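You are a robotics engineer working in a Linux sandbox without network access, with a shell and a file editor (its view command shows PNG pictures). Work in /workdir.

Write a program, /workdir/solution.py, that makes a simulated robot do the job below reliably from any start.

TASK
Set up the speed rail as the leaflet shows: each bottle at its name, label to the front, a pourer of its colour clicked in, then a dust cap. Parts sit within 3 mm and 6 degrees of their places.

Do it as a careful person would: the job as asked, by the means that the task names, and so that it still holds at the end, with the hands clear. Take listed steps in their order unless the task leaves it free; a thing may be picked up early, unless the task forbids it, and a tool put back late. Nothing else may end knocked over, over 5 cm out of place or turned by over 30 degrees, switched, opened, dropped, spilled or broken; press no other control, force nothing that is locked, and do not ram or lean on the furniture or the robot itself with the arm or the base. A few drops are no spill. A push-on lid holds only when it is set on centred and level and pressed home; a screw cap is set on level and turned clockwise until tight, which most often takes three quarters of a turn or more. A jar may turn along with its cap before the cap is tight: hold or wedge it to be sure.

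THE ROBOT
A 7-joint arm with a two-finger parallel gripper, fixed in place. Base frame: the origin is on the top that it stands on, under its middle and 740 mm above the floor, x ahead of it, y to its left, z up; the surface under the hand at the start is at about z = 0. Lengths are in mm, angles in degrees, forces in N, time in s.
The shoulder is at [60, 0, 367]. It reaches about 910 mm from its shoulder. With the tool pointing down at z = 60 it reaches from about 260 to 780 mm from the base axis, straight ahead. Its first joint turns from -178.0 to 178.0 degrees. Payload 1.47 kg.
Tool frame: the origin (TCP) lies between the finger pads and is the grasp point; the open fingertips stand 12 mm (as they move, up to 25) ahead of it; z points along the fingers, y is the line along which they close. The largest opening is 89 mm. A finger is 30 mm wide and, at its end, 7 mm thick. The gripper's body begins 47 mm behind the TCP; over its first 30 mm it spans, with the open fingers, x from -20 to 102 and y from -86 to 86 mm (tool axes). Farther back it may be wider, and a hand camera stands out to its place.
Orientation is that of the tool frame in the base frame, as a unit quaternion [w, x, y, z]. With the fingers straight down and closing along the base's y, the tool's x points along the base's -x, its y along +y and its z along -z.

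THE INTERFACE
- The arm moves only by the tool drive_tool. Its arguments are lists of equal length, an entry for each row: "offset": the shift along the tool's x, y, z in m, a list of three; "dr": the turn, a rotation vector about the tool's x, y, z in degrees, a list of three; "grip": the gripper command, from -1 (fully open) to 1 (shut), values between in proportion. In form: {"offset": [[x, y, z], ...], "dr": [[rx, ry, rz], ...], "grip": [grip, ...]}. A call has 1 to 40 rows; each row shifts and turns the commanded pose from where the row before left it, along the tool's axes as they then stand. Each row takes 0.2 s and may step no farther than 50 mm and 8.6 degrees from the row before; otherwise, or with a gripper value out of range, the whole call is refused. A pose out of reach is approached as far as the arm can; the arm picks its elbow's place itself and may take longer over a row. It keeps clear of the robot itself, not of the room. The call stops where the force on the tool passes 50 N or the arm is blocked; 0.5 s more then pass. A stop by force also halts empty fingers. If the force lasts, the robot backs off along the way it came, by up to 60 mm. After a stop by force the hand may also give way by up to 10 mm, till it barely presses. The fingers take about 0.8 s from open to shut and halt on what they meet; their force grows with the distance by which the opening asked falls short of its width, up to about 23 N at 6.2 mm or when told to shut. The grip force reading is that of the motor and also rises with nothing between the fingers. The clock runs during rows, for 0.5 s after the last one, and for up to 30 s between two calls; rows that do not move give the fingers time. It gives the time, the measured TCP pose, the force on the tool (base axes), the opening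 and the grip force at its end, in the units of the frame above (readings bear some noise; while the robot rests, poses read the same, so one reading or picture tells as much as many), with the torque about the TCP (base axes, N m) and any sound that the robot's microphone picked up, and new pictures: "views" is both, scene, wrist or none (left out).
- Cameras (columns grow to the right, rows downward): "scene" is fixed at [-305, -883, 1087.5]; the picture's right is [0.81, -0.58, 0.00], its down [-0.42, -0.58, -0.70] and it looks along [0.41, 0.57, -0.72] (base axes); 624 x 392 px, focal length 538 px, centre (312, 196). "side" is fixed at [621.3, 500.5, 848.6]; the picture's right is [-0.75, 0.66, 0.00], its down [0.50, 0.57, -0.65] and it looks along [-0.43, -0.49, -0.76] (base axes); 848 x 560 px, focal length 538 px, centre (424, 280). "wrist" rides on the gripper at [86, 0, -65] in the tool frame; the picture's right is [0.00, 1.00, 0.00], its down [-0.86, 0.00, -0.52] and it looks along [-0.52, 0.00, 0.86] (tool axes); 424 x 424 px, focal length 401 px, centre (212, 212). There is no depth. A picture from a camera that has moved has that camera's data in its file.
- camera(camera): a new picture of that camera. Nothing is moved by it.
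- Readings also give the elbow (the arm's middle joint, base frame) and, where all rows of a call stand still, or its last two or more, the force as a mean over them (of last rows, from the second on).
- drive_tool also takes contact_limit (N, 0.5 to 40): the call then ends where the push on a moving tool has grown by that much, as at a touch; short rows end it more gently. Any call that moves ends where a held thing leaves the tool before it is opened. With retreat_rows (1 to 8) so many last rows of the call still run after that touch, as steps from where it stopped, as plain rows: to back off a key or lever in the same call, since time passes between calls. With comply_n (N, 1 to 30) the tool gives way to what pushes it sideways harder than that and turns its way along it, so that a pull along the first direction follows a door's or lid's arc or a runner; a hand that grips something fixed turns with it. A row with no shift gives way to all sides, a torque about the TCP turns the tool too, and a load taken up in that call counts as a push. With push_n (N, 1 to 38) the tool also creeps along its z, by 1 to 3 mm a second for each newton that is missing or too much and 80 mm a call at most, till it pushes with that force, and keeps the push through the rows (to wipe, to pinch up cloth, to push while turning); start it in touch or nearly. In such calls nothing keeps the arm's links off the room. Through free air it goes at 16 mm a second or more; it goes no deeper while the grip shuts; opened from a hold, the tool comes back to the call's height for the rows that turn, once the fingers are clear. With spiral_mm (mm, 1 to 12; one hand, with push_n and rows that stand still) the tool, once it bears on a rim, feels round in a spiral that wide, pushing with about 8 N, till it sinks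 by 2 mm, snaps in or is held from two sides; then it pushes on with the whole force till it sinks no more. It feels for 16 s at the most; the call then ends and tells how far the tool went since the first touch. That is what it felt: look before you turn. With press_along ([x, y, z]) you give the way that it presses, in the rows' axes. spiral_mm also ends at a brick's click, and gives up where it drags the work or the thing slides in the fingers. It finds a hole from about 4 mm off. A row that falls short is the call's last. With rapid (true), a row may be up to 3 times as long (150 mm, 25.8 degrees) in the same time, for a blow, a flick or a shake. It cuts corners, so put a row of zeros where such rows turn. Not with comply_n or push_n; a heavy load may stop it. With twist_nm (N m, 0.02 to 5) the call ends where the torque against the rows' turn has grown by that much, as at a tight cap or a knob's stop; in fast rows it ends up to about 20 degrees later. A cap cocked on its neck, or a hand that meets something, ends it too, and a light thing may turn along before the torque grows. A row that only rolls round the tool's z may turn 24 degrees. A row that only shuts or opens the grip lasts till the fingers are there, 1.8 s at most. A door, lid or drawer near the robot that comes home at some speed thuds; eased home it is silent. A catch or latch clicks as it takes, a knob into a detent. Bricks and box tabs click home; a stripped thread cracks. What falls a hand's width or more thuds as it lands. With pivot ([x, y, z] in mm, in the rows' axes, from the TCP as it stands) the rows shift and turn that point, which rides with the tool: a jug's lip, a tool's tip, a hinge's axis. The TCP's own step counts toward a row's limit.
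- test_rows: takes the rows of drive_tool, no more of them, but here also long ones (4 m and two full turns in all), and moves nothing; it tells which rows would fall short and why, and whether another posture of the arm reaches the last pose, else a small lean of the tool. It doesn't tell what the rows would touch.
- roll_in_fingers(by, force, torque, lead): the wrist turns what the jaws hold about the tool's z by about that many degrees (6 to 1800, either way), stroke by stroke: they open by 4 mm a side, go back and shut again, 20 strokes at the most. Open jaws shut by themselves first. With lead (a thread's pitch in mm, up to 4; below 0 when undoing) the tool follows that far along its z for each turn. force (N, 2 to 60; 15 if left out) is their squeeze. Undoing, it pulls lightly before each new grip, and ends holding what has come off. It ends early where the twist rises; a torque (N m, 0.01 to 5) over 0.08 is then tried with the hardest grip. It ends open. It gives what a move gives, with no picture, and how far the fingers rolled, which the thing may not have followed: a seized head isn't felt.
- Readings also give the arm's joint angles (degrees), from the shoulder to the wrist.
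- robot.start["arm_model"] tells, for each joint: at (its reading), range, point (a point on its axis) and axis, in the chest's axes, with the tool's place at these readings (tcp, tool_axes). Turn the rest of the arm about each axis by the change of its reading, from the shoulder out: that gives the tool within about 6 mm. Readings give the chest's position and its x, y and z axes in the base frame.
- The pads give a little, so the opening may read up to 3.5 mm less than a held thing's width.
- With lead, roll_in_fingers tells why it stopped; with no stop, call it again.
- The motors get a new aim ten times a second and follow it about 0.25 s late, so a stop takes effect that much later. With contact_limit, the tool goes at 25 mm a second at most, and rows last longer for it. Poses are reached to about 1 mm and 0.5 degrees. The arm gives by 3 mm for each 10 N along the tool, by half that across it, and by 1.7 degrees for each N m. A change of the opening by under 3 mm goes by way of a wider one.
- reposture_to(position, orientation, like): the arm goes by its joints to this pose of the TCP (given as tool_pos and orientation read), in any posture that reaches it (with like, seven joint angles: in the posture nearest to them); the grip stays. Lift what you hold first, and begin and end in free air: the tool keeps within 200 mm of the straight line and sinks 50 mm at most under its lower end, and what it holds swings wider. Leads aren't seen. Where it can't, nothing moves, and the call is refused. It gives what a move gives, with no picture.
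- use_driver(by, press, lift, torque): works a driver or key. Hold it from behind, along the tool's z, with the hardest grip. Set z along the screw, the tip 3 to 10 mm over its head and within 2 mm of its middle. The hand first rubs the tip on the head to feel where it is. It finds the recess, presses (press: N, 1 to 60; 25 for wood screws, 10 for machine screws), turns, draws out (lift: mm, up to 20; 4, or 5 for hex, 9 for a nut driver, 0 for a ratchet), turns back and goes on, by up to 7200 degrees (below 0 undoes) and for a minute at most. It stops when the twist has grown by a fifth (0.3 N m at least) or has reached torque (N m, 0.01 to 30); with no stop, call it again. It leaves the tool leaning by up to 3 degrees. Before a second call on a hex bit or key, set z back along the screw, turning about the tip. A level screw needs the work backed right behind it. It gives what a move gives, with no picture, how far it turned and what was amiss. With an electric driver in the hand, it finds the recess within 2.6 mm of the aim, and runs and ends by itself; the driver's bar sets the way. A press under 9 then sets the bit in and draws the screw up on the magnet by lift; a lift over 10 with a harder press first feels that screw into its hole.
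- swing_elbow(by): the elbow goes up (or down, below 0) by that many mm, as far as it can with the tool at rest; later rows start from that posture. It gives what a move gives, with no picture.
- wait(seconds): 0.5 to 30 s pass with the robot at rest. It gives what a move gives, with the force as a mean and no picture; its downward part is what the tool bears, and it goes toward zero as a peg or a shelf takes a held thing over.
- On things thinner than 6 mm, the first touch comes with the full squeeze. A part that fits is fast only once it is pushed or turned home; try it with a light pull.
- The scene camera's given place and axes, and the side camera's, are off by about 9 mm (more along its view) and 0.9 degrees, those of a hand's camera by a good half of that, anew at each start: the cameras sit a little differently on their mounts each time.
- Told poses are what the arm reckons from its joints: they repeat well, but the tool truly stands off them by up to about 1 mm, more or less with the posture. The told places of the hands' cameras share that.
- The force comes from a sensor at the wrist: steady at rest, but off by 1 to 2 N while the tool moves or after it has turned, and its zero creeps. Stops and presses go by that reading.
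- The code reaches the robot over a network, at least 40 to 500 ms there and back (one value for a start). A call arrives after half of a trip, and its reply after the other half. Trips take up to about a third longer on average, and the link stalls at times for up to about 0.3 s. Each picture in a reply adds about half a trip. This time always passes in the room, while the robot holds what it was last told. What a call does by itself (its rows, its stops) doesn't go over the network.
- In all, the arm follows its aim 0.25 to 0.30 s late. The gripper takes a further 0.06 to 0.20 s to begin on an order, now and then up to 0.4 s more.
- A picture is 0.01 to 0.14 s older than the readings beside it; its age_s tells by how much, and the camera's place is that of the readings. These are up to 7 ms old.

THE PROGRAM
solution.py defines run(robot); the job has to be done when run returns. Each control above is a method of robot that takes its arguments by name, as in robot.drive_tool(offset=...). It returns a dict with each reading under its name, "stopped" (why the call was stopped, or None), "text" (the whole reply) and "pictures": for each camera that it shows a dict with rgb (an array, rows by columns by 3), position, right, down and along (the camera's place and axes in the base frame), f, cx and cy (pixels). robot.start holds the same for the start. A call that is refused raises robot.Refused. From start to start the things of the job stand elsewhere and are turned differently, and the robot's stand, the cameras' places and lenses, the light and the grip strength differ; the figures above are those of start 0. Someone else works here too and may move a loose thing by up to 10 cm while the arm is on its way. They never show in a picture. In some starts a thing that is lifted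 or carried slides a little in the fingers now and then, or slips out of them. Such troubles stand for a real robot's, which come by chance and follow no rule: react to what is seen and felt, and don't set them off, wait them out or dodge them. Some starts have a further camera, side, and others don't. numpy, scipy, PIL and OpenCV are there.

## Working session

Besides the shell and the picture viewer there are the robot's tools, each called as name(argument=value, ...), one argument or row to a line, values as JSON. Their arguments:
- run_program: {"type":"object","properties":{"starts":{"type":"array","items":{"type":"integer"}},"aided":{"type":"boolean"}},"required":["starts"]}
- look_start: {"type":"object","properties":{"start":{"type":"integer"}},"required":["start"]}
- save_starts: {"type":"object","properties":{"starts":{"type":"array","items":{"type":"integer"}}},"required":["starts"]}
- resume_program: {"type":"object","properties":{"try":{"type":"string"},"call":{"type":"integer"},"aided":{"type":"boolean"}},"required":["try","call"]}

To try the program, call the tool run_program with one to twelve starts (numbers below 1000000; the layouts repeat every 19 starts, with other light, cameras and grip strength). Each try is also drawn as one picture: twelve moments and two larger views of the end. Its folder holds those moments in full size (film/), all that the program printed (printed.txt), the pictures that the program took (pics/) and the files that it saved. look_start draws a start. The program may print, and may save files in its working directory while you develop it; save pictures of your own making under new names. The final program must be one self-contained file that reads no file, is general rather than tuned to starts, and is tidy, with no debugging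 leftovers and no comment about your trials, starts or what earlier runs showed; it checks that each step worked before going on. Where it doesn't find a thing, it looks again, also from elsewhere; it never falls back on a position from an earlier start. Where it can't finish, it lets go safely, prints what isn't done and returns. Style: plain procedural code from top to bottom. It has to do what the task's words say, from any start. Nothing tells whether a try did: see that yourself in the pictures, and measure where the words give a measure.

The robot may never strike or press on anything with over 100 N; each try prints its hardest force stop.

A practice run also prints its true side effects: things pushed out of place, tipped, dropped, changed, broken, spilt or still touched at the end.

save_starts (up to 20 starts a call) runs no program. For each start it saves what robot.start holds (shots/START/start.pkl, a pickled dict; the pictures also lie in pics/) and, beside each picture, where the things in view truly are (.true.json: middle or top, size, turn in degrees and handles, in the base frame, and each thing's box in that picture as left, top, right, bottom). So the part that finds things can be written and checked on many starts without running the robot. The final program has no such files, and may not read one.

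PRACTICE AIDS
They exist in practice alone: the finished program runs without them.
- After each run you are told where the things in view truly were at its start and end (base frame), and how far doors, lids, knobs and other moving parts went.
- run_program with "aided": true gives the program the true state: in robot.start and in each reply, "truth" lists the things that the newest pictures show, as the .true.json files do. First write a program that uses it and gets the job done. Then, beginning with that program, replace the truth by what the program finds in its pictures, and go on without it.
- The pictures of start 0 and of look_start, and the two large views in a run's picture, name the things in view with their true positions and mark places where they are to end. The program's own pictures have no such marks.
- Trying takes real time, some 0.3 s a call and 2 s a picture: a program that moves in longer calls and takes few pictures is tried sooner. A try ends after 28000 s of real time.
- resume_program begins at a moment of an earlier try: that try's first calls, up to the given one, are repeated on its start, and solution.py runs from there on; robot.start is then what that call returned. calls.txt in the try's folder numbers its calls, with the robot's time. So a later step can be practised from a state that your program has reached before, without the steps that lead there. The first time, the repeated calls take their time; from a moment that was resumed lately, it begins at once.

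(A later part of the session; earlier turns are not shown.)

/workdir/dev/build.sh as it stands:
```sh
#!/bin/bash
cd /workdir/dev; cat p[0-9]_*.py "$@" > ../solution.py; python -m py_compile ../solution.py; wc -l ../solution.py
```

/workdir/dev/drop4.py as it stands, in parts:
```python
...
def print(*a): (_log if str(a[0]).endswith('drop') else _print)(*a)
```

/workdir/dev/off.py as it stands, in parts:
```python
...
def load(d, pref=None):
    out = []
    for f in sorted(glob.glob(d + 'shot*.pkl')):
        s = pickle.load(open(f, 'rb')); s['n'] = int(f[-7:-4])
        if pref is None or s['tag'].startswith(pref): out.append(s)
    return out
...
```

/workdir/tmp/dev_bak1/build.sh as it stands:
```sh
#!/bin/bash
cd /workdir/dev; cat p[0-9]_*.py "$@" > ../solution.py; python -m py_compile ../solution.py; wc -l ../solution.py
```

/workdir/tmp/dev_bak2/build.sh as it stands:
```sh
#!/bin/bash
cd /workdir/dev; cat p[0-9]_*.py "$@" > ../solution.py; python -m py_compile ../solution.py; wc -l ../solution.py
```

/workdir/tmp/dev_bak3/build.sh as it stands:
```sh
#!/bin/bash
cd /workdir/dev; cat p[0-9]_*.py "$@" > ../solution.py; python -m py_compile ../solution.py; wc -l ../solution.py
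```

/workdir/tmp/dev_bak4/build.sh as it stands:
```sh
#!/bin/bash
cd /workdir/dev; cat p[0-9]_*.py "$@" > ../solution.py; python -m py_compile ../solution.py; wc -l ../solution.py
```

run_program(
  starts=[73,74,75,76,77,78],
  aided=true,
)

```text
start 73: the program ran to its end; ended at 3013 s after 1668 calls; force stops 12, the hardest at 54 N; side effects: sr lime was dropped, not set down; sr orange was dropped, not set down; sr lemon was dropped, not set down; sr tonic was dropped, not set down; picture: runs/029_start73/film.png
truly, at the start (base frame, mm): speed rail middle [262.0, -102.0, 21.0], turned -90.0 degrees; cola syrup bottle middle [289.0, 185.0, 78.0], turned -71.0 degrees; dust cap middle [264.0, -517.0, 33.0], turned -103.0 degrees; orange syrup bottle middle [68.0, -330.0, 78.0], turned -139.0 degrees; dust cap middle [197.0, 260.0, 33.0], turned -91.0 degrees; berry syrup bottle middle [374.0, 150.0, 78.0], turned -51.0 degrees; dust cap middle [240.0, 265.0, 33.0], turned -133.0 degrees; lime syrup bottle middle [367.0, -281.0, 78.0], turned -61.0 degrees; dust cap middle [307.0, -517.0, 33.0], turned 96.0 degrees; tonic syrup bottle middle [397.0, -384.0, 78.0], turned -68.0 degrees; dust cap middle [381.0, -543.0, 33.0], turned -103.0 degrees; lemon syrup bottle middle [-35.0, 429.0, 24.0], turned 155.0 degrees; dust cap middle [322.0, 268.0, 33.0], turned -33.0 degrees; brown pourer middle [275.0, -465.0, 37.0], turned 167.0 degrees; orange pourer middle [319.0, 311.0, 37.0], turned 179.0 degrees; red pourer middle [199.0, 313.0, 37.0], turned 179.0 degrees
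truly, at the end (base frame, mm): speed rail middle [262.0, -102.0, 21.0], turned -90.0 degrees; cola syrup bottle middle [263.0, 77.0, 84.0], turned -91.0 degrees; dust cap middle [394.0, -197.0, 9.0], turned -70.0 degrees; orange syrup bottle middle [263.0, 5.0, 84.0], turned -92.0 degrees; dust cap middle [264.0, -65.0, 195.0], turned -148.0 degrees; berry syrup bottle middle [264.0, -65.0, 84.0], turned -93.0 degrees; dust cap middle [263.0, 5.0, 195.0], turned -160.0 degrees; lime syrup bottle middle [263.0, -139.0, 84.0], turned -92.0 degrees; dust cap middle [263.0, -138.0, 195.0], turned 150.0 degrees; tonic syrup bottle middle [262.0, -210.0, 84.0], turned -92.0 degrees; dust cap middle [260.0, -283.0, 195.0], turned -54.0 degrees; lemon syrup bottle middle [261.0, -283.0, 84.0], turned -92.0 degrees; dust cap middle [263.0, -210.0, 195.0], turned -81.0 degrees; brown pourer middle [153.0, 44.0, 14.0], turned -111.0 degrees; orange pourer middle [263.0, 5.0, 175.0], turned 16.0 degrees; red pourer middle [264.0, -65.0, 175.0], turned 125.0 degrees
lime bottle: the arm did not get to its goal
berry pourer: the pourer slipped out of the fingers
cola pourer: the hand can't get at it
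cola pourer: the hand can't get at it
Not done: cola pourer, cola cap

start 74: the program ran to its end; ended at 2973 s after 1879 calls; force stops 0; side effects: none; picture: runs/029_start74/film.png
truly, at the start (base frame, mm): speed rail middle [230.0, 100.0, 21.0], turned -80.0 degrees; cola syrup bottle middle [360.0, 264.0, 78.0], turned -101.0 degrees; dust cap middle [188.0, -334.0, 33.0], turned -115.0 degrees; orange syrup bottle middle [125.0, -204.0, 78.0], turned -79.0 degrees; dust cap middle [256.0, 423.0, 33.0], turned -82.0 degrees; berry syrup bottle middle [367.0, 343.0, 78.0], turned -77.0 degrees; dust cap middle [327.0, 446.0, 33.0], turned -51.0 degrees; lime syrup bottle middle [302.0, -180.0, 78.0], turned -57.0 degrees; dust cap middle [243.0, -360.0, 33.0], turned -115.0 degrees; tonic syrup bottle middle [419.0, -168.0, 78.0], turned 60.0 degrees; dust cap middle [297.0, -385.0, 33.0], turned -115.0 degrees; lemon syrup bottle middle [123.0, 394.0, 78.0], turned -157.0 degrees; dust cap middle [375.0, 440.0, 33.0], turned -82.0 degrees; brown pourer middle [211.0, -286.0, 37.0], turned 155.0 degrees; orange pourer middle [367.0, 492.0, 37.0], turned -172.0 degrees; red pourer middle [249.0, 476.0, 37.0], turned -172.0 degrees
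truly, at the end (base frame, mm): speed rail middle [229.0, 100.0, 21.0], turned -80.0 degrees; cola syrup bottle middle [200.0, 278.0, 84.0], turned -81.0 degrees; dust cap middle [248.0, -7.0, 195.0], turned -14.0 degrees; orange syrup bottle middle [211.0, 206.0, 84.0], turned -81.0 degrees; dust cap middle [200.0, 277.0, 195.0], turned 172.0 degrees; berry syrup bottle middle [223.0, 135.0, 84.0], turned -80.0 degrees; dust cap middle [235.0, 63.0, 195.0], turned -71.0 degrees; lime syrup bottle middle [235.0, 64.0, 84.0], turned -80.0 degrees; dust cap middle [258.0, -77.0, 195.0], turned -22.0 degrees; tonic syrup bottle middle [248.0, -8.0, 84.0], turned -82.0 degrees; dust cap middle [210.0, 206.0, 195.0], turned -129.0 degrees; lemon syrup bottle middle [259.0, -77.0, 84.0], turned -81.0 degrees; dust cap middle [223.0, 135.0, 195.0], turned -165.0 degrees; brown pourer middle [200.0, 278.0, 175.0], turned -92.0 degrees; orange pourer middle [211.0, 206.0, 175.0], turned -23.0 degrees; red pourer middle [223.0, 135.0, 175.0], turned 144.0 degrees
cola bottle: the fingers did not close on the bottle
cola bottle: the fingers did not close on the bottle
cola bottle: the fingers did not close on the bottle
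cola bottle: the fingers did not close on the bottle
cola bottle: the fingers did not close on the bottle
cola bottle: the fingers did not close on the bottle
cola bottle: the arm did not get to its goal
The speed rail is set up.

start 75: the program ran to its end; ended at 2648 s after 1540 calls; force stops 0; side effects: sr berry was dropped, not set down; sr orange was dropped, not set down; sr lime was dropped, not set down; sr tonic was dropped, not set down; picture: runs/029_start75/film.png
truly, at the start (base frame, mm): speed rail middle [238.0, 99.0, 21.0], turned -94.0 degrees; cola syrup bottle middle [366.0, 283.0, 78.0], turned -100.0 degrees; dust cap middle [201.0, -315.0, 33.0], turned -103.0 degrees; orange syrup bottle middle [107.0, -190.0, 78.0], turned -134.0 degrees; dust cap middle [268.0, 531.0, 33.0], turned 173.0 degrees; berry syrup bottle middle [346.0, 365.0, 78.0], turned -93.0 degrees; dust cap middle [331.0, 500.0, 33.0], turned -122.0 degrees; lime syrup bottle middle [372.0, -93.0, 78.0], turned -49.0 degrees; dust cap middle [260.0, -329.0, 33.0], turned -103.0 degrees; tonic syrup bottle middle [320.0, -180.0, 78.0], turned -100.0 degrees; dust cap middle [318.0, -343.0, 33.0], turned -103.0 degrees; lemon syrup bottle middle [93.0, 387.0, 78.0], turned -92.0 degrees; dust cap middle [364.0, 474.0, 33.0], turned -130.0 degrees; brown pourer middle [214.0, -264.0, 37.0], turned 167.0 degrees; orange pourer middle [410.0, 513.0, 37.0], turned 148.0 degrees; red pourer middle [308.0, 576.0, 37.0], turned 148.0 degrees
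truly, at the end (base frame, mm): speed rail middle [238.0, 99.0, 21.0], turned -94.0 degrees; cola syrup bottle middle [252.0, 279.0, 84.0], turned -95.0 degrees; dust cap middle [253.0, 280.0, 195.0], turned -13.0 degrees; orange syrup bottle middle [246.0, 206.0, 84.0], turned -94.0 degrees; dust cap middle [247.0, 206.0, 195.0], turned 86.0 degrees; berry syrup bottle middle [241.0, 136.0, 84.0], turned -94.0 degrees; dust cap middle [242.0, 136.0, 195.0], turned 174.0 degrees; lime syrup bottle middle [236.0, 64.0, 84.0], turned -93.0 degrees; dust cap middle [232.0, -9.0, 195.0], turned -47.0 degrees; tonic syrup bottle middle [232.0, -9.0, 84.0], turned -95.0 degrees; dust cap middle [226.0, -80.0, 195.0], turned -36.0 degrees; lemon syrup bottle middle [226.0, -80.0, 84.0], turned -93.0 degrees; dust cap middle [237.0, 64.0, 195.0], turned 112.0 degrees; brown pourer middle [252.0, 279.0, 175.0], turned -128.0 degrees; orange pourer middle [246.0, 206.0, 175.0], turned -85.0 degrees; red pourer middle [241.0, 136.0, 175.0], turned -3.0 degrees
tonic bottle: the bottle slipped out of the fingers
orange bottle: the bottle slipped out of the fingers
orange bottle: the bottle slipped out of the fingers
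cola bottle: the bottle slipped out of the fingers
berry pourer: the pourer slipped out of the fingers
The speed rail is set up.

start 76: the program ran to its end; ended at 2393 s after 1487 calls; force stops 0; side effects: none; picture: runs/029_start76/film.png
truly, at the start (base frame, mm): speed rail middle [253.0, -99.0, 21.0], turned -88.0 degrees; cola syrup bottle middle [287.0, 180.0, 78.0], turned -76.0 degrees; dust cap middle [246.0, -575.0, 33.0], turned 161.0 degrees; orange syrup bottle middle [69.0, -249.0, 78.0], turned -124.0 degrees; dust cap middle [279.0, 296.0, 33.0], turned -170.0 degrees; berry syrup bottle middle [422.0, 179.0, 78.0], turned -112.0 degrees; dust cap middle [325.0, 289.0, 33.0], turned -79.0 degrees; lime syrup bottle middle [288.0, -379.0, 78.0], turned -60.0 degrees; dust cap middle [291.0, -550.0, 33.0], turned -82.0 degrees; tonic syrup bottle middle [385.0, -367.0, 78.0], turned -89.0 degrees; dust cap middle [350.0, -542.0, 33.0], turned -82.0 degrees; lemon syrup bottle middle [120.0, 336.0, 24.0], turned 175.0 degrees; dust cap middle [384.0, 300.0, 33.0], turned -79.0 degrees; brown pourer middle [224.0, -505.0, 37.0], turned -172.0 degrees; orange pourer middle [374.0, 352.0, 37.0], turned -169.0 degrees; red pourer middle [256.0, 329.0, 37.0], turned -169.0 degrees
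truly, at the end (base frame, mm): speed rail middle [253.0, -99.0, 21.0], turned -88.0 degrees; cola syrup bottle middle [246.0, 82.0, 84.0], turned -89.0 degrees; dust cap middle [254.0, -135.0, 195.0], turned -142.0 degrees; orange syrup bottle middle [249.0, 9.0, 84.0], turned -88.0 degrees; dust cap middle [249.0, 9.0, 195.0], turned 168.0 degrees; berry syrup bottle middle [253.0, -63.0, 84.0], turned -87.0 degrees; dust cap middle [254.0, -63.0, 195.0], turned -125.0 degrees; lime syrup bottle middle [254.0, -135.0, 84.0], turned -87.0 degrees; dust cap middle [294.0, -234.0, 51.0], turned -35.0 degrees; tonic syrup bottle middle [257.0, -206.0, 84.0], turned -88.0 degrees; dust cap middle [245.0, 82.0, 195.0], turned -57.0 degrees; lemon syrup bottle middle [260.0, -280.0, 84.0], turned -88.0 degrees; dust cap middle [260.0, -280.0, 195.0], turned 126.0 degrees; brown pourer middle [246.0, 82.0, 175.0], turned -75.0 degrees; orange pourer middle [249.0, 9.0, 175.0], turned 112.0 degrees; red pourer middle [253.0, -63.0, 175.0], turned 158.0 degrees
tonic cap: the cap slipped out of the fingers
tonic cap: the hand can't get at it
tonic cap: the hand can't get at it
Not done: tonic cap

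start 77: the program ran to its end; ended at 3038 s after 1807 calls; force stops 0; side effects: none; picture: runs/029_start77/film.png
truly, at the start (base frame, mm): speed rail middle [215.0, 104.0, 21.0], turned -92.0 degrees; cola syrup bottle middle [299.0, 391.0, 78.0], turned -85.0 degrees; dust cap middle [293.0, -360.0, 33.0], turned -79.0 degrees; dust cap middle [281.0, 516.0, 33.0], turned -111.0 degrees; berry syrup bottle middle [425.0, 368.0, 78.0], turned 45.0 degrees; dust cap middle [337.0, 494.0, 33.0], turned -111.0 degrees; lime syrup bottle middle [266.0, -172.0, 78.0], turned -53.0 degrees; dust cap middle [348.0, -368.0, 33.0], turned 141.0 degrees; tonic syrup bottle middle [421.0, -175.0, 78.0], turned -121.0 degrees; dust cap middle [395.0, -341.0, 33.0], turned -86.0 degrees; lemon syrup bottle middle [107.0, 327.0, 78.0], turned -158.0 degrees; dust cap middle [393.0, 473.0, 33.0], turned -111.0 degrees; brown pourer middle [283.0, -308.0, 37.0], turned -169.0 degrees; orange pourer middle [412.0, 522.0, 37.0], turned 159.0 degrees; red pourer middle [300.0, 565.0, 37.0], turned 159.0 degrees; green pourer middle [401.0, -285.0, 37.0], turned -169.0 degrees
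truly, at the end (base frame, mm): speed rail middle [215.0, 104.0, 21.0], turned -92.0 degrees; cola syrup bottle middle [223.0, 285.0, 84.0], turned -92.0 degrees; dust cap middle [213.0, -3.0, 195.0], turned -28.0 degrees; orange syrup bottle middle [220.0, 213.0, 84.0], turned -91.0 degrees; dust cap middle [217.0, 141.0, 195.0], turned 173.0 degrees; berry syrup bottle middle [218.0, 141.0, 84.0], turned -92.0 degrees; dust cap middle [215.0, 69.0, 195.0], turned -173.0 degrees; lime syrup bottle middle [215.0, 69.0, 84.0], turned -91.0 degrees; dust cap middle [208.0, -75.0, 195.0], turned -169.0 degrees; tonic syrup bottle middle [212.0, -3.0, 84.0], turned -93.0 degrees; dust cap middle [224.0, 286.0, 195.0], turned -128.0 degrees; lemon syrup bottle middle [207.0, -74.0, 84.0], turned -93.0 degrees; dust cap middle [221.0, 213.0, 195.0], turned 17.0 degrees; brown pourer middle [223.0, 285.0, 175.0], turned -161.0 degrees; orange pourer middle [220.0, 213.0, 175.0], turned -58.0 degrees; red pourer middle [218.0, 141.0, 175.0], turned 49.0 degrees
lemon pourer: the pourer slipped out of the fingers
cola pourer: the pourer slipped out of the fingers
The speed rail is set up.

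start 78: the program ran to its end; ended at 2383 s after 1540 calls; force stops 0; side effects: sr lemon was dropped, not set down; sr tonic was dropped, not set down; sr berry was dropped, not set down; sr lime was dropped, not set down; sr cola was dropped, not set down; picture: runs/029_start78/film.png
truly, at the start (base frame, mm): speed rail middle [242.0, 99.0, 21.0], turned -106.0 degrees; cola syrup bottle middle [291.0, 372.0, 78.0], turned -73.0 degrees; dust cap middle [151.0, -332.0, 33.0], turned -105.0 degrees; orange syrup bottle middle [166.0, -182.0, 78.0], turned -111.0 degrees; dust cap middle [278.0, 475.0, 33.0], turned -85.0 degrees; berry syrup bottle middle [433.0, 370.0, 78.0], turned -106.0 degrees; dust cap middle [322.0, 488.0, 33.0], turned -42.0 degrees; lime syrup bottle middle [283.0, -182.0, 78.0], turned -97.0 degrees; dust cap middle [209.0, -347.0, 33.0], turned -105.0 degrees; tonic syrup bottle middle [426.0, -163.0, 78.0], turned -96.0 degrees; dust cap middle [255.0, -379.0, 33.0], turned 134.0 degrees; lemon syrup bottle middle [188.0, 370.0, 78.0], turned -94.0 degrees; dust cap middle [398.0, 485.0, 33.0], turned -85.0 degrees; brown pourer middle [165.0, -280.0, 37.0], turned 165.0 degrees; orange pourer middle [394.0, 538.0, 37.0], turned -175.0 degrees; red pourer middle [274.0, 528.0, 37.0], turned -175.0 degrees
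truly, at the end (base frame, mm): speed rail middle [242.0, 99.0, 21.0], turned -106.0 degrees; cola syrup bottle middle [294.0, 272.0, 84.0], turned -107.0 degrees; dust cap middle [302.0, -63.0, 9.0], turned 104.0 degrees; orange syrup bottle middle [273.0, 204.0, 84.0], turned -107.0 degrees; dust cap middle [233.0, 66.0, 195.0], turned 177.0 degrees; berry syrup bottle middle [253.0, 135.0, 84.0], turned -104.0 degrees; dust cap middle [252.0, 135.0, 195.0], turned -119.0 degrees; lime syrup bottle middle [232.0, 66.0, 84.0], turned -106.0 degrees; dust cap middle [191.0, -74.0, 195.0], turned -56.0 degrees; tonic syrup bottle middle [211.0, -5.0, 84.0], turned -108.0 degrees; dust cap middle [272.0, 203.0, 195.0], turned 178.0 degrees; lemon syrup bottle middle [190.0, -74.0, 84.0], turned -106.0 degrees; dust cap middle [294.0, 273.0, 195.0], turned 105.0 degrees; brown pourer middle [294.0, 272.0, 175.0], turned -140.0 degrees; orange pourer middle [273.0, 204.0, 175.0], turned 48.0 degrees; red pourer middle [253.0, 135.0, 175.0], turned 102.0 degrees
lemon bottle: the hand can't get at it
tonic pourer: it is nowhere to be seen
tonic pourer: it is nowhere to be seen
Not done: tonic pourer, tonic cap
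```

```bash
cd /workdir && dev/build.sh; grep -n "passed its" runs/029_start73/log.txt | cut -c1-140 | head -3; awk '/did not get to its goal/{print; exit} {print}' runs/029_start73/log.txt | tail -48 | cut -c1-230
```

```text
1513 ../solution.py
96:  599 c308   ! [131.1, -157.8, 64.0] off 25.6 [-43, 5, -22, 169, 15, 26, 0] [0.0, 0.1, -3.8] w 50.4 stopped in row 5: the force on the to
98:  600 c309   ! [132.0, -161.8, 66.2] off 221.4 [-43, 4, -23, 169, 14, 26, 1] [0.0, 0.2, -4.2] w 50.4 stopped in row 2: the force on the t
100:  602 c310   ! [131.3, -160.7, 67.3] off 184.3 [-43, 3, -23, 170, 12, 25, 2] [-2.0, -1.0, -5.0] w 50.4 stopped in row 2: the force on th
  427 c215   ! [263.6, 78.1, 166.4] off 4.8 [31, -18, -15, 163, 0, 52, 16] [0.0, -0.3, -3.1] w 26.4 stopped in row 17: the force on the tool changed by as much as was ask  
  427 c215 lower_to [, -5, 6] -> True
  427 c215 bring_home [] -> True
  430 c217 let_go [] -> brown bottle [263.4, 78.3, 5.9] t0 b-39 s0.36/0.81
  430 c218   refine is_seen [v49] brown bottle [263.0, 78.1, 6.2] t0 b0 s-0.03/0.90 moved [-0.3, 0.6, 0.2]
  430 c218 is_seen [, brown bottle [263.3, 77.5, 6.0] t0 b0 s0.36/0.81, 0] -> True
  436 c222   refine read_label [v50] brown bottle [262.7, 78.4, 6.0] t0 b0 s0.33/0.76 moved [-0.6, 0.8, -0.0]
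  436 c222 read_label [, brown bottle [262.7, 78.4, 6.0] t0 b0 s0.33/0.76, []] -> True
  436 c222 plan_transfer [brown bottle [262.7, 78.4, 6.0] t0 b0 s0.33/0.76, 0, None] -> [[[262.7, 78.4, 165.0], h-4/l18], 26.5, -0.3]
  443 c227   refine pick_up [v51] brown bottle [263.1, 78.1, 6.0] t0 b0 s0.10/0.88 moved [0.4, -0.2, 0.0]
  452 c232   ! [263.4, 77.3, 165.3] off 5.0 [30, -18, -14, 163, 0, 51, 16] [-0.6, 0.1, 0.1] w 26.4 stopped in row 5: the force on the tool changed by as much as was aske  
  454 c234 let_go [] -> brown bottle [264.6, 76.8, 7.0] t0 b155 s0.10/0.88
  460 c238   refine read_label [v52] brown bottle [262.3, 77.5, 6.0] t0 b0 s0.42/0.71 moved [-1.0, 0.0, -0.0]
  460 c238 read_label [, brown bottle [262.3, 77.5, 6.0] t0 b0 s0.42/0.71, []] -> True
  460 c238 > fit_part [, bottle, 3]
  474 c247 locate [, bottle, 3] -> [green bottle [367.1, -282.2, 0.5] t0 b0 s0.89/0.87, [v53, v54]]
  474 c247 read_label [, green bottle [367.1, -282.2, 0.5] t0 b0 s0.89/0.87, [v53, v54]] -> True
  474 c247 plan_transfer [green bottle [367.1, -282.2, 0.5] t0 b0 s0.89/0.87, 3] -> [[[367.1, -282.2, 159.5], h30/l18], 26.5, -0.3]
  483 c252   refine pick_up [v55] green bottle [367.3, -280.8, 0.5] t0 b0 s0.79/0.92 moved [0.2, 1.4, -0.0]
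  497 c259   ! [262.4, -138.6, 241.6] off 1.1 [-32, -24, 5, 153, -6, 67, -24] [0.1, 0.2, 0.0] w 35.2  thud 
  497 c259 INJECT bottle [262.4, -138.6, 241.6]
  497 c259 lime bottle: drop
  499 c262   refine is_seen [v56] green bottle [262.2, -138.7, 5.7] t0 b0 s0.00/0.13 moved [0.0, -0.2, -0.3]
  502 c264   refine is_seen [v57] green bottle [262.2, -138.3, 4.0] t0 b0 s-0.06/0.15 moved [-0.0, 0.2, -2.0]
  506 c267   refine is_seen [v58] green bottle [262.5, -138.2, 1.5] t0 b0 s-0.05/0.24 moved [0.3, 0.3, -4.5]
  506 c267 is_seen [, green bottle [262.2, -138.5, 6.0] t0 b0 s0.00/0.00, 3] -> False
  506 c267 > survey [, 0]
  511 c271   CROSS False [[-95.3, -41.6, -2.0, 130.9, -1.6, 62.6, 1.2], [186.5, -347.7, 520.0], h-70/l-28, [-95.3, -41.6, -2.0, 130.9, -1.6, 62.6, 1.2]]
  527 c285 parts [green bottle [138.1, -201.0, 27.4] t93 b98 s0.73/0.62, blue bottle [398.6, -383.5, 0.2] t0 b0 s0.80/0.70, yellow bottle [-73.6, 359.1, 24.4] t91 b61 s0.91/0.82, brown pourer [277.0, -465.9, 3.0] t0 b0 s0.90/0.87,
  527 c285   CROSS False [[97.7, -41.6, 0.3, 131.0, 0.1, 62.3, 0.1], [94.0, -209.6, 224.4], h-119/l0, [97.7, -41.6, 0.3, 131.0, 0.1, 62.3, 0.1]]
  579 c299 locate [, bottle, 3] -> [green bottle [122.4, -88.7, 22.4] t89 b-82 s0.83/0.54, [v67, v68]]
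  579 c299 plan_rearranging [green bottle [122.4, -88.7, 22.4] t89 b-82 s0.83/0.54] -> [[[131.8, -154.9, 29.5], h-82/l22], 51, 0.0, False]
  591 c304   refine pick_up [v69] green bottle [121.4, -88.2, 22.4] t89 b-82 s0.85/0.76 moved [-1.1, 0.6, 0.0]
  599 c308   ! [131.1, -157.8, 64.0] off 25.6 [-43, 5, -22, 169, 15, 26, 0] [0.0, 0.1, -3.8] w 50.4 stopped in row 5: the force on the tool passed its limit at 50 N (the   
  599 c308 > set_down [, [116.0, -442.6, 31.9], h0/l20]
  600 c309   ! [132.0, -161.8, 66.2] off 221.4 [-43, 4, -23, 169, 14, 26, 1] [0.0, 0.2, -4.2] w 50.4 stopped in row 2: the force on the tool passed its limit at 50 N (the   
  600 c309 > straighten_arm []
  602 c310   ! [131.3, -160.7, 67.3] off 184.3 [-43, 3, -23, 170, 12, 25, 2] [-2.0, -1.0, -5.0] w 50.4 stopped in row 2: the force on the tool passed its limit at 50 N (the   
  603 c311   ! [131.1, -162.5, 68.9] off 291.1 [-43, 2, -24, 171, 11, 25, 3] [-0.1, -0.2, -4.1] w 50.4 stopped in row 2: the force on the tool passed its limit at 50 N (the   
  603 c311   CROSS False [[-43.0, 3.2, -23.7, 170.5, 12.9, 25.5, 2.7], [218.6, -356.3, 440.0], h-66/l15, [-43.0, 2.2, -24.2, 171.0, 11.5, 25.0, 3.9]]
  604 c312   ! [131.6, -162.7, 80.0] off 174.0 [-43, -2, -25, 171, 4, 27, 8] [-0.4, 0.1, -4.3] w 50.8 stopped in row 2: the force on the tool passed its limit at 54 N (the   
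  605 c313   ! [131.7, -163.0, 83.4] off 276.6 [-43, -3, -26, 172, 2, 28, 10] [0.1, -0.3, -2.9] w 51.1 stopped in row 2: the force on the tool passed its limit at 50 N (the   
  605 c313   CROSS False [[-43.1, -2.1, -25.9, 171.8, 4.6, 27.7, 8.8], [243.0, -411.1, 520.0], h-66/l15, [-43.5, -3.6, -26.1, 172.1, 2.8, 28.4, 10.1]]
  607 c314   ! [131.9, -163.8, 89.6] off 154.3 [-44, -6, -25, 172, 0, 30, 13] [0.4, -0.9, -0.8] w 51.1 stopped in row 2: the force on the tool passed its limit at 50 N (the   
  608 c315   ! [132.0, -163.1, 91.1] off 268.9 [-44, -6, -25, 172, -1, 30, 14] [-1.4, -1.3, -6.0] w 50.8 stopped in row 2: the force on the tool passed its limit at 50 N (the   
  608 c315   CROSS False [[-44.4, -6.0, -25.8, 172.2, -0.6, 30.2, 13.2], [194.2, -301.5, 560.0], h-66/l15, [-44.5, -6.5, -25.6, 172.3, -1.6, 30.8, 14.4]]
  609 c316   ! [131.7, -163.2, 92.0] off 207.5 [-44, -6, -25, 172, -1, 31, 14] [-0.5, -0.5, -2.5] w 50.8 stopped in row 2: the force on the tool passed its limit at 50 N (the   
  609 c316 PRINT lime bottle: the arm did not get to its goal
```

```bash
cd /workdir && grep -n "cola bottle: drop" runs/029_start74/log.txt; awk '/cola bottle: drop/{p=1} p{print} /did not get to its goal/{exit}' runs/029_start74/log.txt | grep -v "parts\|survey" | cut -c1-220 | head -70; echo; python - <<'EOF'
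import pickle,glob
for r,name in (('74','cola syrup'),('78','blue pourer'),('78','lemon syrup'),('73','brown pourer')):
    last=None
    for f in sorted(glob.glob('/workdir/runs/029_start%s/shot*.pkl'%r)):
        s=pickle.load(open(f,'rb'))
        for t in s['truth']:
            if name in t['name']:
                v=(t['centre'],t['tilt'])
                if v!=last and not s['load']: print(r,f[-7:-4],name,v)
                last=v
EOF
```

```text
141:  777 c455 cola bottle: drop
  777 c455 cola bottle: drop
  793 c471   CROSS False [[-40.7, -41.5, -1.0, 130.9, -0.8, 62.6, 0.5], [186.5, -347.7, 520.0], h-70/l-28, [-40.7, -41.5, -1.0, 130.9, -0.8, 62.6, 0.5]]
  829 c482 locate [, bottle, 0] -> [brown bottle [274.5, 239.5, 28.4] t93 b-82 s0.72/0.83, [v103, v104]]
  829 c482 plan_rearranging [brown bottle [274.5, 239.5, 28.4] t93 b-82 s0.72/0.83] -> None
  829 c482 > shove [, brown bottle [274.5, 239.5, 28.4] t93 b-82 s0.72/0.83]
  829 c482 plan_shove [brown bottle [274.5, 239.5, 28.4] t93 b-82 s0.72/0.83] -> [[312.5, 51.6, 48.5], h105/l-30, [-23.2, 158.3, 0.0]]
  877 c507 locate [, bottle, 0] -> [brown bottle [251.0, 378.1, 26.6] t92 b-81 s0.84/0.81, [v107, v108]]
  877 c507 plan_rearranging [brown bottle [251.0, 378.1, 26.6] t92 b-81 s0.84/0.81] -> [[[258.2, 329.4, 28.6], h75/l8], 51, 12.0, False]
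  883 c510   refine pick_up [v109] brown bottle [251.1, 378.0, 26.6] t92 b-81 s0.54/0.66 moved [0.1, -0.1, 0.0]
  888 c512   ! [265.0, 330.1, 29.3] off 6.7 [57, 28, 1, 137, -9, 21, -8] [10.5, -0.5, 0.0] w 61.2   
  888 c512 PRINT cola bottle: the fingers did not close on the bottle
  890 c513   ! [270.9, 330.9, 30.5] off 6.1 [56, 28, 0, 137, -10, 20, -9] [-0.4, 0.4, -0.2] w 69.1   
  892 c514   ! [259.7, 329.6, 83.3] off 11.5 [55, 18, 3, 139, -7, 29, -9] [-0.2, -0.2, -0.1] w 69.1   
  900 c521 locate [, bottle, 0] -> [brown bottle [274.0, 387.4, 26.9] t92 b-92 s0.81/0.84, [v110, v111]]
  900 c521 plan_rearranging [brown bottle [274.0, 387.4, 26.9] t92 b-92 s0.81/0.84] -> [[[272.0, 338.1, 28.7], h76/l8], 51, 6.0, False]
  908 c525   refine pick_up [v112] brown bottle [274.2, 386.8, 26.9] t92 b-92 s0.70/0.59 moved [0.2, -0.6, -0.0]
  913 c527 PRINT cola bottle: the fingers did not close on the bottle
  924 c536 locate [, bottle, 0] -> [brown bottle [277.4, 387.3, 26.6] t92 b-96 s0.85/0.82, [v113, v114]]
  924 c536 plan_rearranging [brown bottle [277.4, 387.3, 26.6] t92 b-96 s0.85/0.82] -> [[[271.7, 338.3, 28.4], h72/l8], 51, 6.0, False]
  932 c540   refine pick_up [v115] brown bottle [278.0, 386.8, 26.6] t92 b-96 s0.72/0.65 moved [0.5, -0.5, 0.0]
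  936 c542 PRINT cola bottle: the fingers did not close on the bottle
  949 c552 locate [, bottle, 0] -> [brown bottle [278.7, 388.3, 27.3] t92 b-97 s0.85/0.83, [v116, v117]]
  949 c552 plan_rearranging [brown bottle [278.7, 388.3, 27.3] t92 b-97 s0.85/0.83] -> [[[272.7, 339.3, 29.1], h71/l8], 51, 6.0, False]
  956 c556   refine pick_up [v118] brown bottle [279.4, 388.5, 27.4] t92 b-97 s0.70/0.69 moved [0.7, 0.2, 0.0]
  961 c558 PRINT cola bottle: the fingers did not close on the bottle
  973 c568 locate [, bottle, 0] -> [brown bottle [280.3, 388.4, 26.4] t92 b-98 s0.86/0.83, [v119, v120]]
  973 c568 > shove [, brown bottle [280.3, 388.4, 26.4] t92 b-98 s0.86/0.83]
  973 c568 plan_shove [brown bottle [280.3, 388.4, 26.4] t92 b-98 s0.86/0.83] -> [[287.2, 414.5, 45.4], h105/l-10, [2.2, -50.0, 0.0]]
 1001 c584 locate [, bottle, 0] -> [brown bottle [280.6, 350.4, 27.0] t92 b-95 s0.77/0.86, [v121, v122]]
 1001 c584 plan_rearranging [brown bottle [280.6, 350.4, 27.0] t92 b-95 s0.77/0.86] -> None
 1001 c584 > shove [, brown bottle [280.6, 350.4, 27.0] t92 b-95 s0.77/0.86]
 1001 c584 plan_shove [brown bottle [280.6, 350.4, 27.0] t92 b-95 s0.77/0.86] -> [[316.3, 191.8, 47.4], h15/l30, [-13.0, 48.3, 0.0]]
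 1033 c601 locate [, bottle, 0] -> [brown bottle [274.3, 362.6, 27.6] t92 b-93 s0.85/0.81, [v123, v124]]
 1033 c601 plan_rearranging [brown bottle [274.3, 362.6, 27.6] t92 b-93 s0.85/0.81] -> None
 1033 c601 > shove [, brown bottle [274.3, 362.6, 27.6] t92 b-93 s0.85/0.81]
 1033 c601 plan_shove [brown bottle [274.3, 362.6, 27.6] t92 b-93 s0.85/0.81] -> [[315.1, 204.8, 48.0], h15/l30, [-14.6, 47.8, 0.0]]
 1064 c618 locate [, bottle, 0] -> [brown bottle [272.5, 376.5, 26.8] t92 b-93 s0.84/0.77, [v125, v126]]
 1064 c618 plan_rearranging [brown bottle [272.5, 376.5, 26.8] t92 b-93 s0.84/0.77] -> [[[269.2, 327.4, 28.7], h63/l8], 51, 12.0, False]
 1073 c622   refine pick_up [v127] brown bottle [273.3, 376.9, 26.9] t92 b-93 s0.56/0.77 moved [0.8, 0.4, 0.0]
 1077 c624   ! [273.6, 328.5, 29.6] off 3.9 [60, 29, -2, 136, 0, 22, -6] [6.4, -1.1, 0.1] w 66.5   
 1077 c624 PRINT cola bottle: the fingers did not close on the bottle
 1080 c626   ! [269.9, 327.5, 83.8] off 3.9 [60, 19, -2, 138, 0, 30, -5] [0.1, -0.3, 0.1] w 74.4   
 1090 c634 locate [, bottle, 0] -> [brown bottle [283.4, 380.2, 27.7] t92 b-97 s0.84/0.83, [v128, v129]]
 1090 c634 plan_rearranging [brown bottle [283.4, 380.2, 27.7] t92 b-97 s0.84/0.83] -> [[[276.5, 331.5, 29.3], h59/l8], 51, 12.0, False]
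 1099 c638   refine pick_up [v130] brown bottle [285.2, 380.5, 27.7] t92 b-97 s0.65/0.76 moved [1.8, 0.3, 0.0]
 1103 c640   ! [280.8, 333.0, 30.6] off 4.4 [59, 30, -2, 134, 0, 23, -3] [7.0, -0.7, -0.3] w 65.5   
 1103 c640 PRINT cola bottle: the fingers did not close on the bottle
 1106 c642   ! [277.2, 331.7, 84.2] off 4.1 [59, 20, -2, 136, 0, 31, -2] [-0.1, 0.3, -0.1] w 73.7   
 1116 c650 locate [, bottle, 0] -> [brown bottle [295.5, 384.0, 27.2] t92 b-102 s0.87/0.84, [v131, v132]]
 1116 c650 plan_rearranging [brown bottle [295.5, 384.0, 27.2] t92 b-102 s0.87/0.84] -> [[[285.3, 342.0, 30.9], h-90/l-45], 51, 6.0, False]
 1127 c655   refine pick_up [v133] brown bottle [295.2, 384.4, 27.2] t92 b-102 s0.72/0.87 moved [-0.3, 0.4, 0.0]
 1134 c659 > set_down [, [92.4, 524.9, 32.1], h-160/l-45]
 1150 c666   ! [108.5, 517.0, 118.3] off 63.8 [64, 88, 15, 23, -155, -88, 60] [0.0, 0.1, -3.9] w 50.9   REACH
 1150 c666 > straighten_arm []
 1156 c669   ! [127.6, 391.3, 420.5] off 20.8 [89, 25, -14, 71, -175, -94, 169] [0.0, 0.1, -3.7] w 50.9   REACH
 1156 c669   CROSS False [[89.9, 25.5, -14.9, 71.8, -175.2, -94.9, 169.6], [127.7, 384.1, 440.0], h80/l15, [89.9, 25.5, -14.9, 71.8, -175.2, -94.9, 169.6]]
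 1157 c670   ! [127.8, 391.1, 421.9] off 111.5 [90, 25, -15, 72, -175, -94, 169] [0.2, -0.1, -4.0] w 50.9   REACH
 1157 c670   CROSS False [[90.1, 25.1, -15.1, 72.0, -175.2, -94.6, 169.7], [138.1, 443.2, 520.0], h80/l15, [90.1, 25.1, -15.1, 72.0, -175.2, -94.6, 169.7]]
 1158 c671   ! [127.6, 390.2, 423.0] off 152.1 [90, 24, -15, 72, -175, -94, 169] [-0.1, -0.2, -3.9] w 50.9   REACH
 1158 c671   CROSS False [[90.2, 24.8, -15.1, 72.2, -175.3, -94.6, 169.7], [117.3, 325.0, 560.0], h80/l15, [90.2, 24.8, -15.1, 72.2, -175.3, -94.6, 169.7]]
 1164 c674   ! [97.4, 512.9, 143.7] off 87.6 [70, 83, 2, 27, -147, -91, 55] [0.0, 0.0, -3.6] w 50.9   REACH
 1164 c674 PRINT cola bottle: the arm did not get to its goal

74 001 cola syrup ([360.0, 264.0, 78.0], 0)
74 095 cola syrup ([287.0, 162.0, 24.0], 92)
74 105 cola syrup ([264.0, 301.0, 24.0], 92)
74 110 cola syrup ([271.0, 309.0, 24.0], 92)
74 113 cola syrup ([269.0, 310.0, 24.0], 92)
74 116 cola syrup ([270.0, 310.0, 24.0], 92)
74 119 cola syrup ([270.0, 311.0, 24.0], 92)
74 121 cola syrup ([274.0, 272.0, 24.0], 92)
74 123 cola syrup ([270.0, 285.0, 24.0], 92)
74 125 cola syrup ([268.0, 298.0, 24.0], 92)
74 128 cola syrup ([274.0, 302.0, 24.0], 92)
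74 131 cola syrup ([279.0, 308.0, 24.0], 92)
74 134 cola syrup ([214.0, 363.0, 24.0], 92)
74 145 cola syrup ([81.0, 524.0, 24.0], 92)
74 148 cola syrup ([76.0, 520.0, 78.0], 0)
74 153 cola syrup ([200.0, 277.0, 84.0], 0)
74 269 cola syrup ([200.0, 278.0, 84.0], 0)
78 001 lemon syrup ([188.0, 370.0, 78.0], 0)
78 017 lemon syrup ([374.0, 380.0, 24.0], 92)
78 027 lemon syrup ([370.0, 391.0, 24.0], 92)
78 103 lemon syrup ([376.0, 393.0, 24.0], 92)
78 139 lemon syrup ([96.0, 529.0, 24.0], 92)
78 142 lemon syrup ([112.0, 517.0, 78.0], 0)
78 146 lemon syrup ([191.0, -74.0, 84.0], 0)
78 152 lemon syrup ([190.0, -74.0, 84.0], 0)
73 001 brown pourer ([275.0, -465.0, 37.0], 0)
73 204 brown pourer ([153.0, 44.0, 14.0], 90)
```

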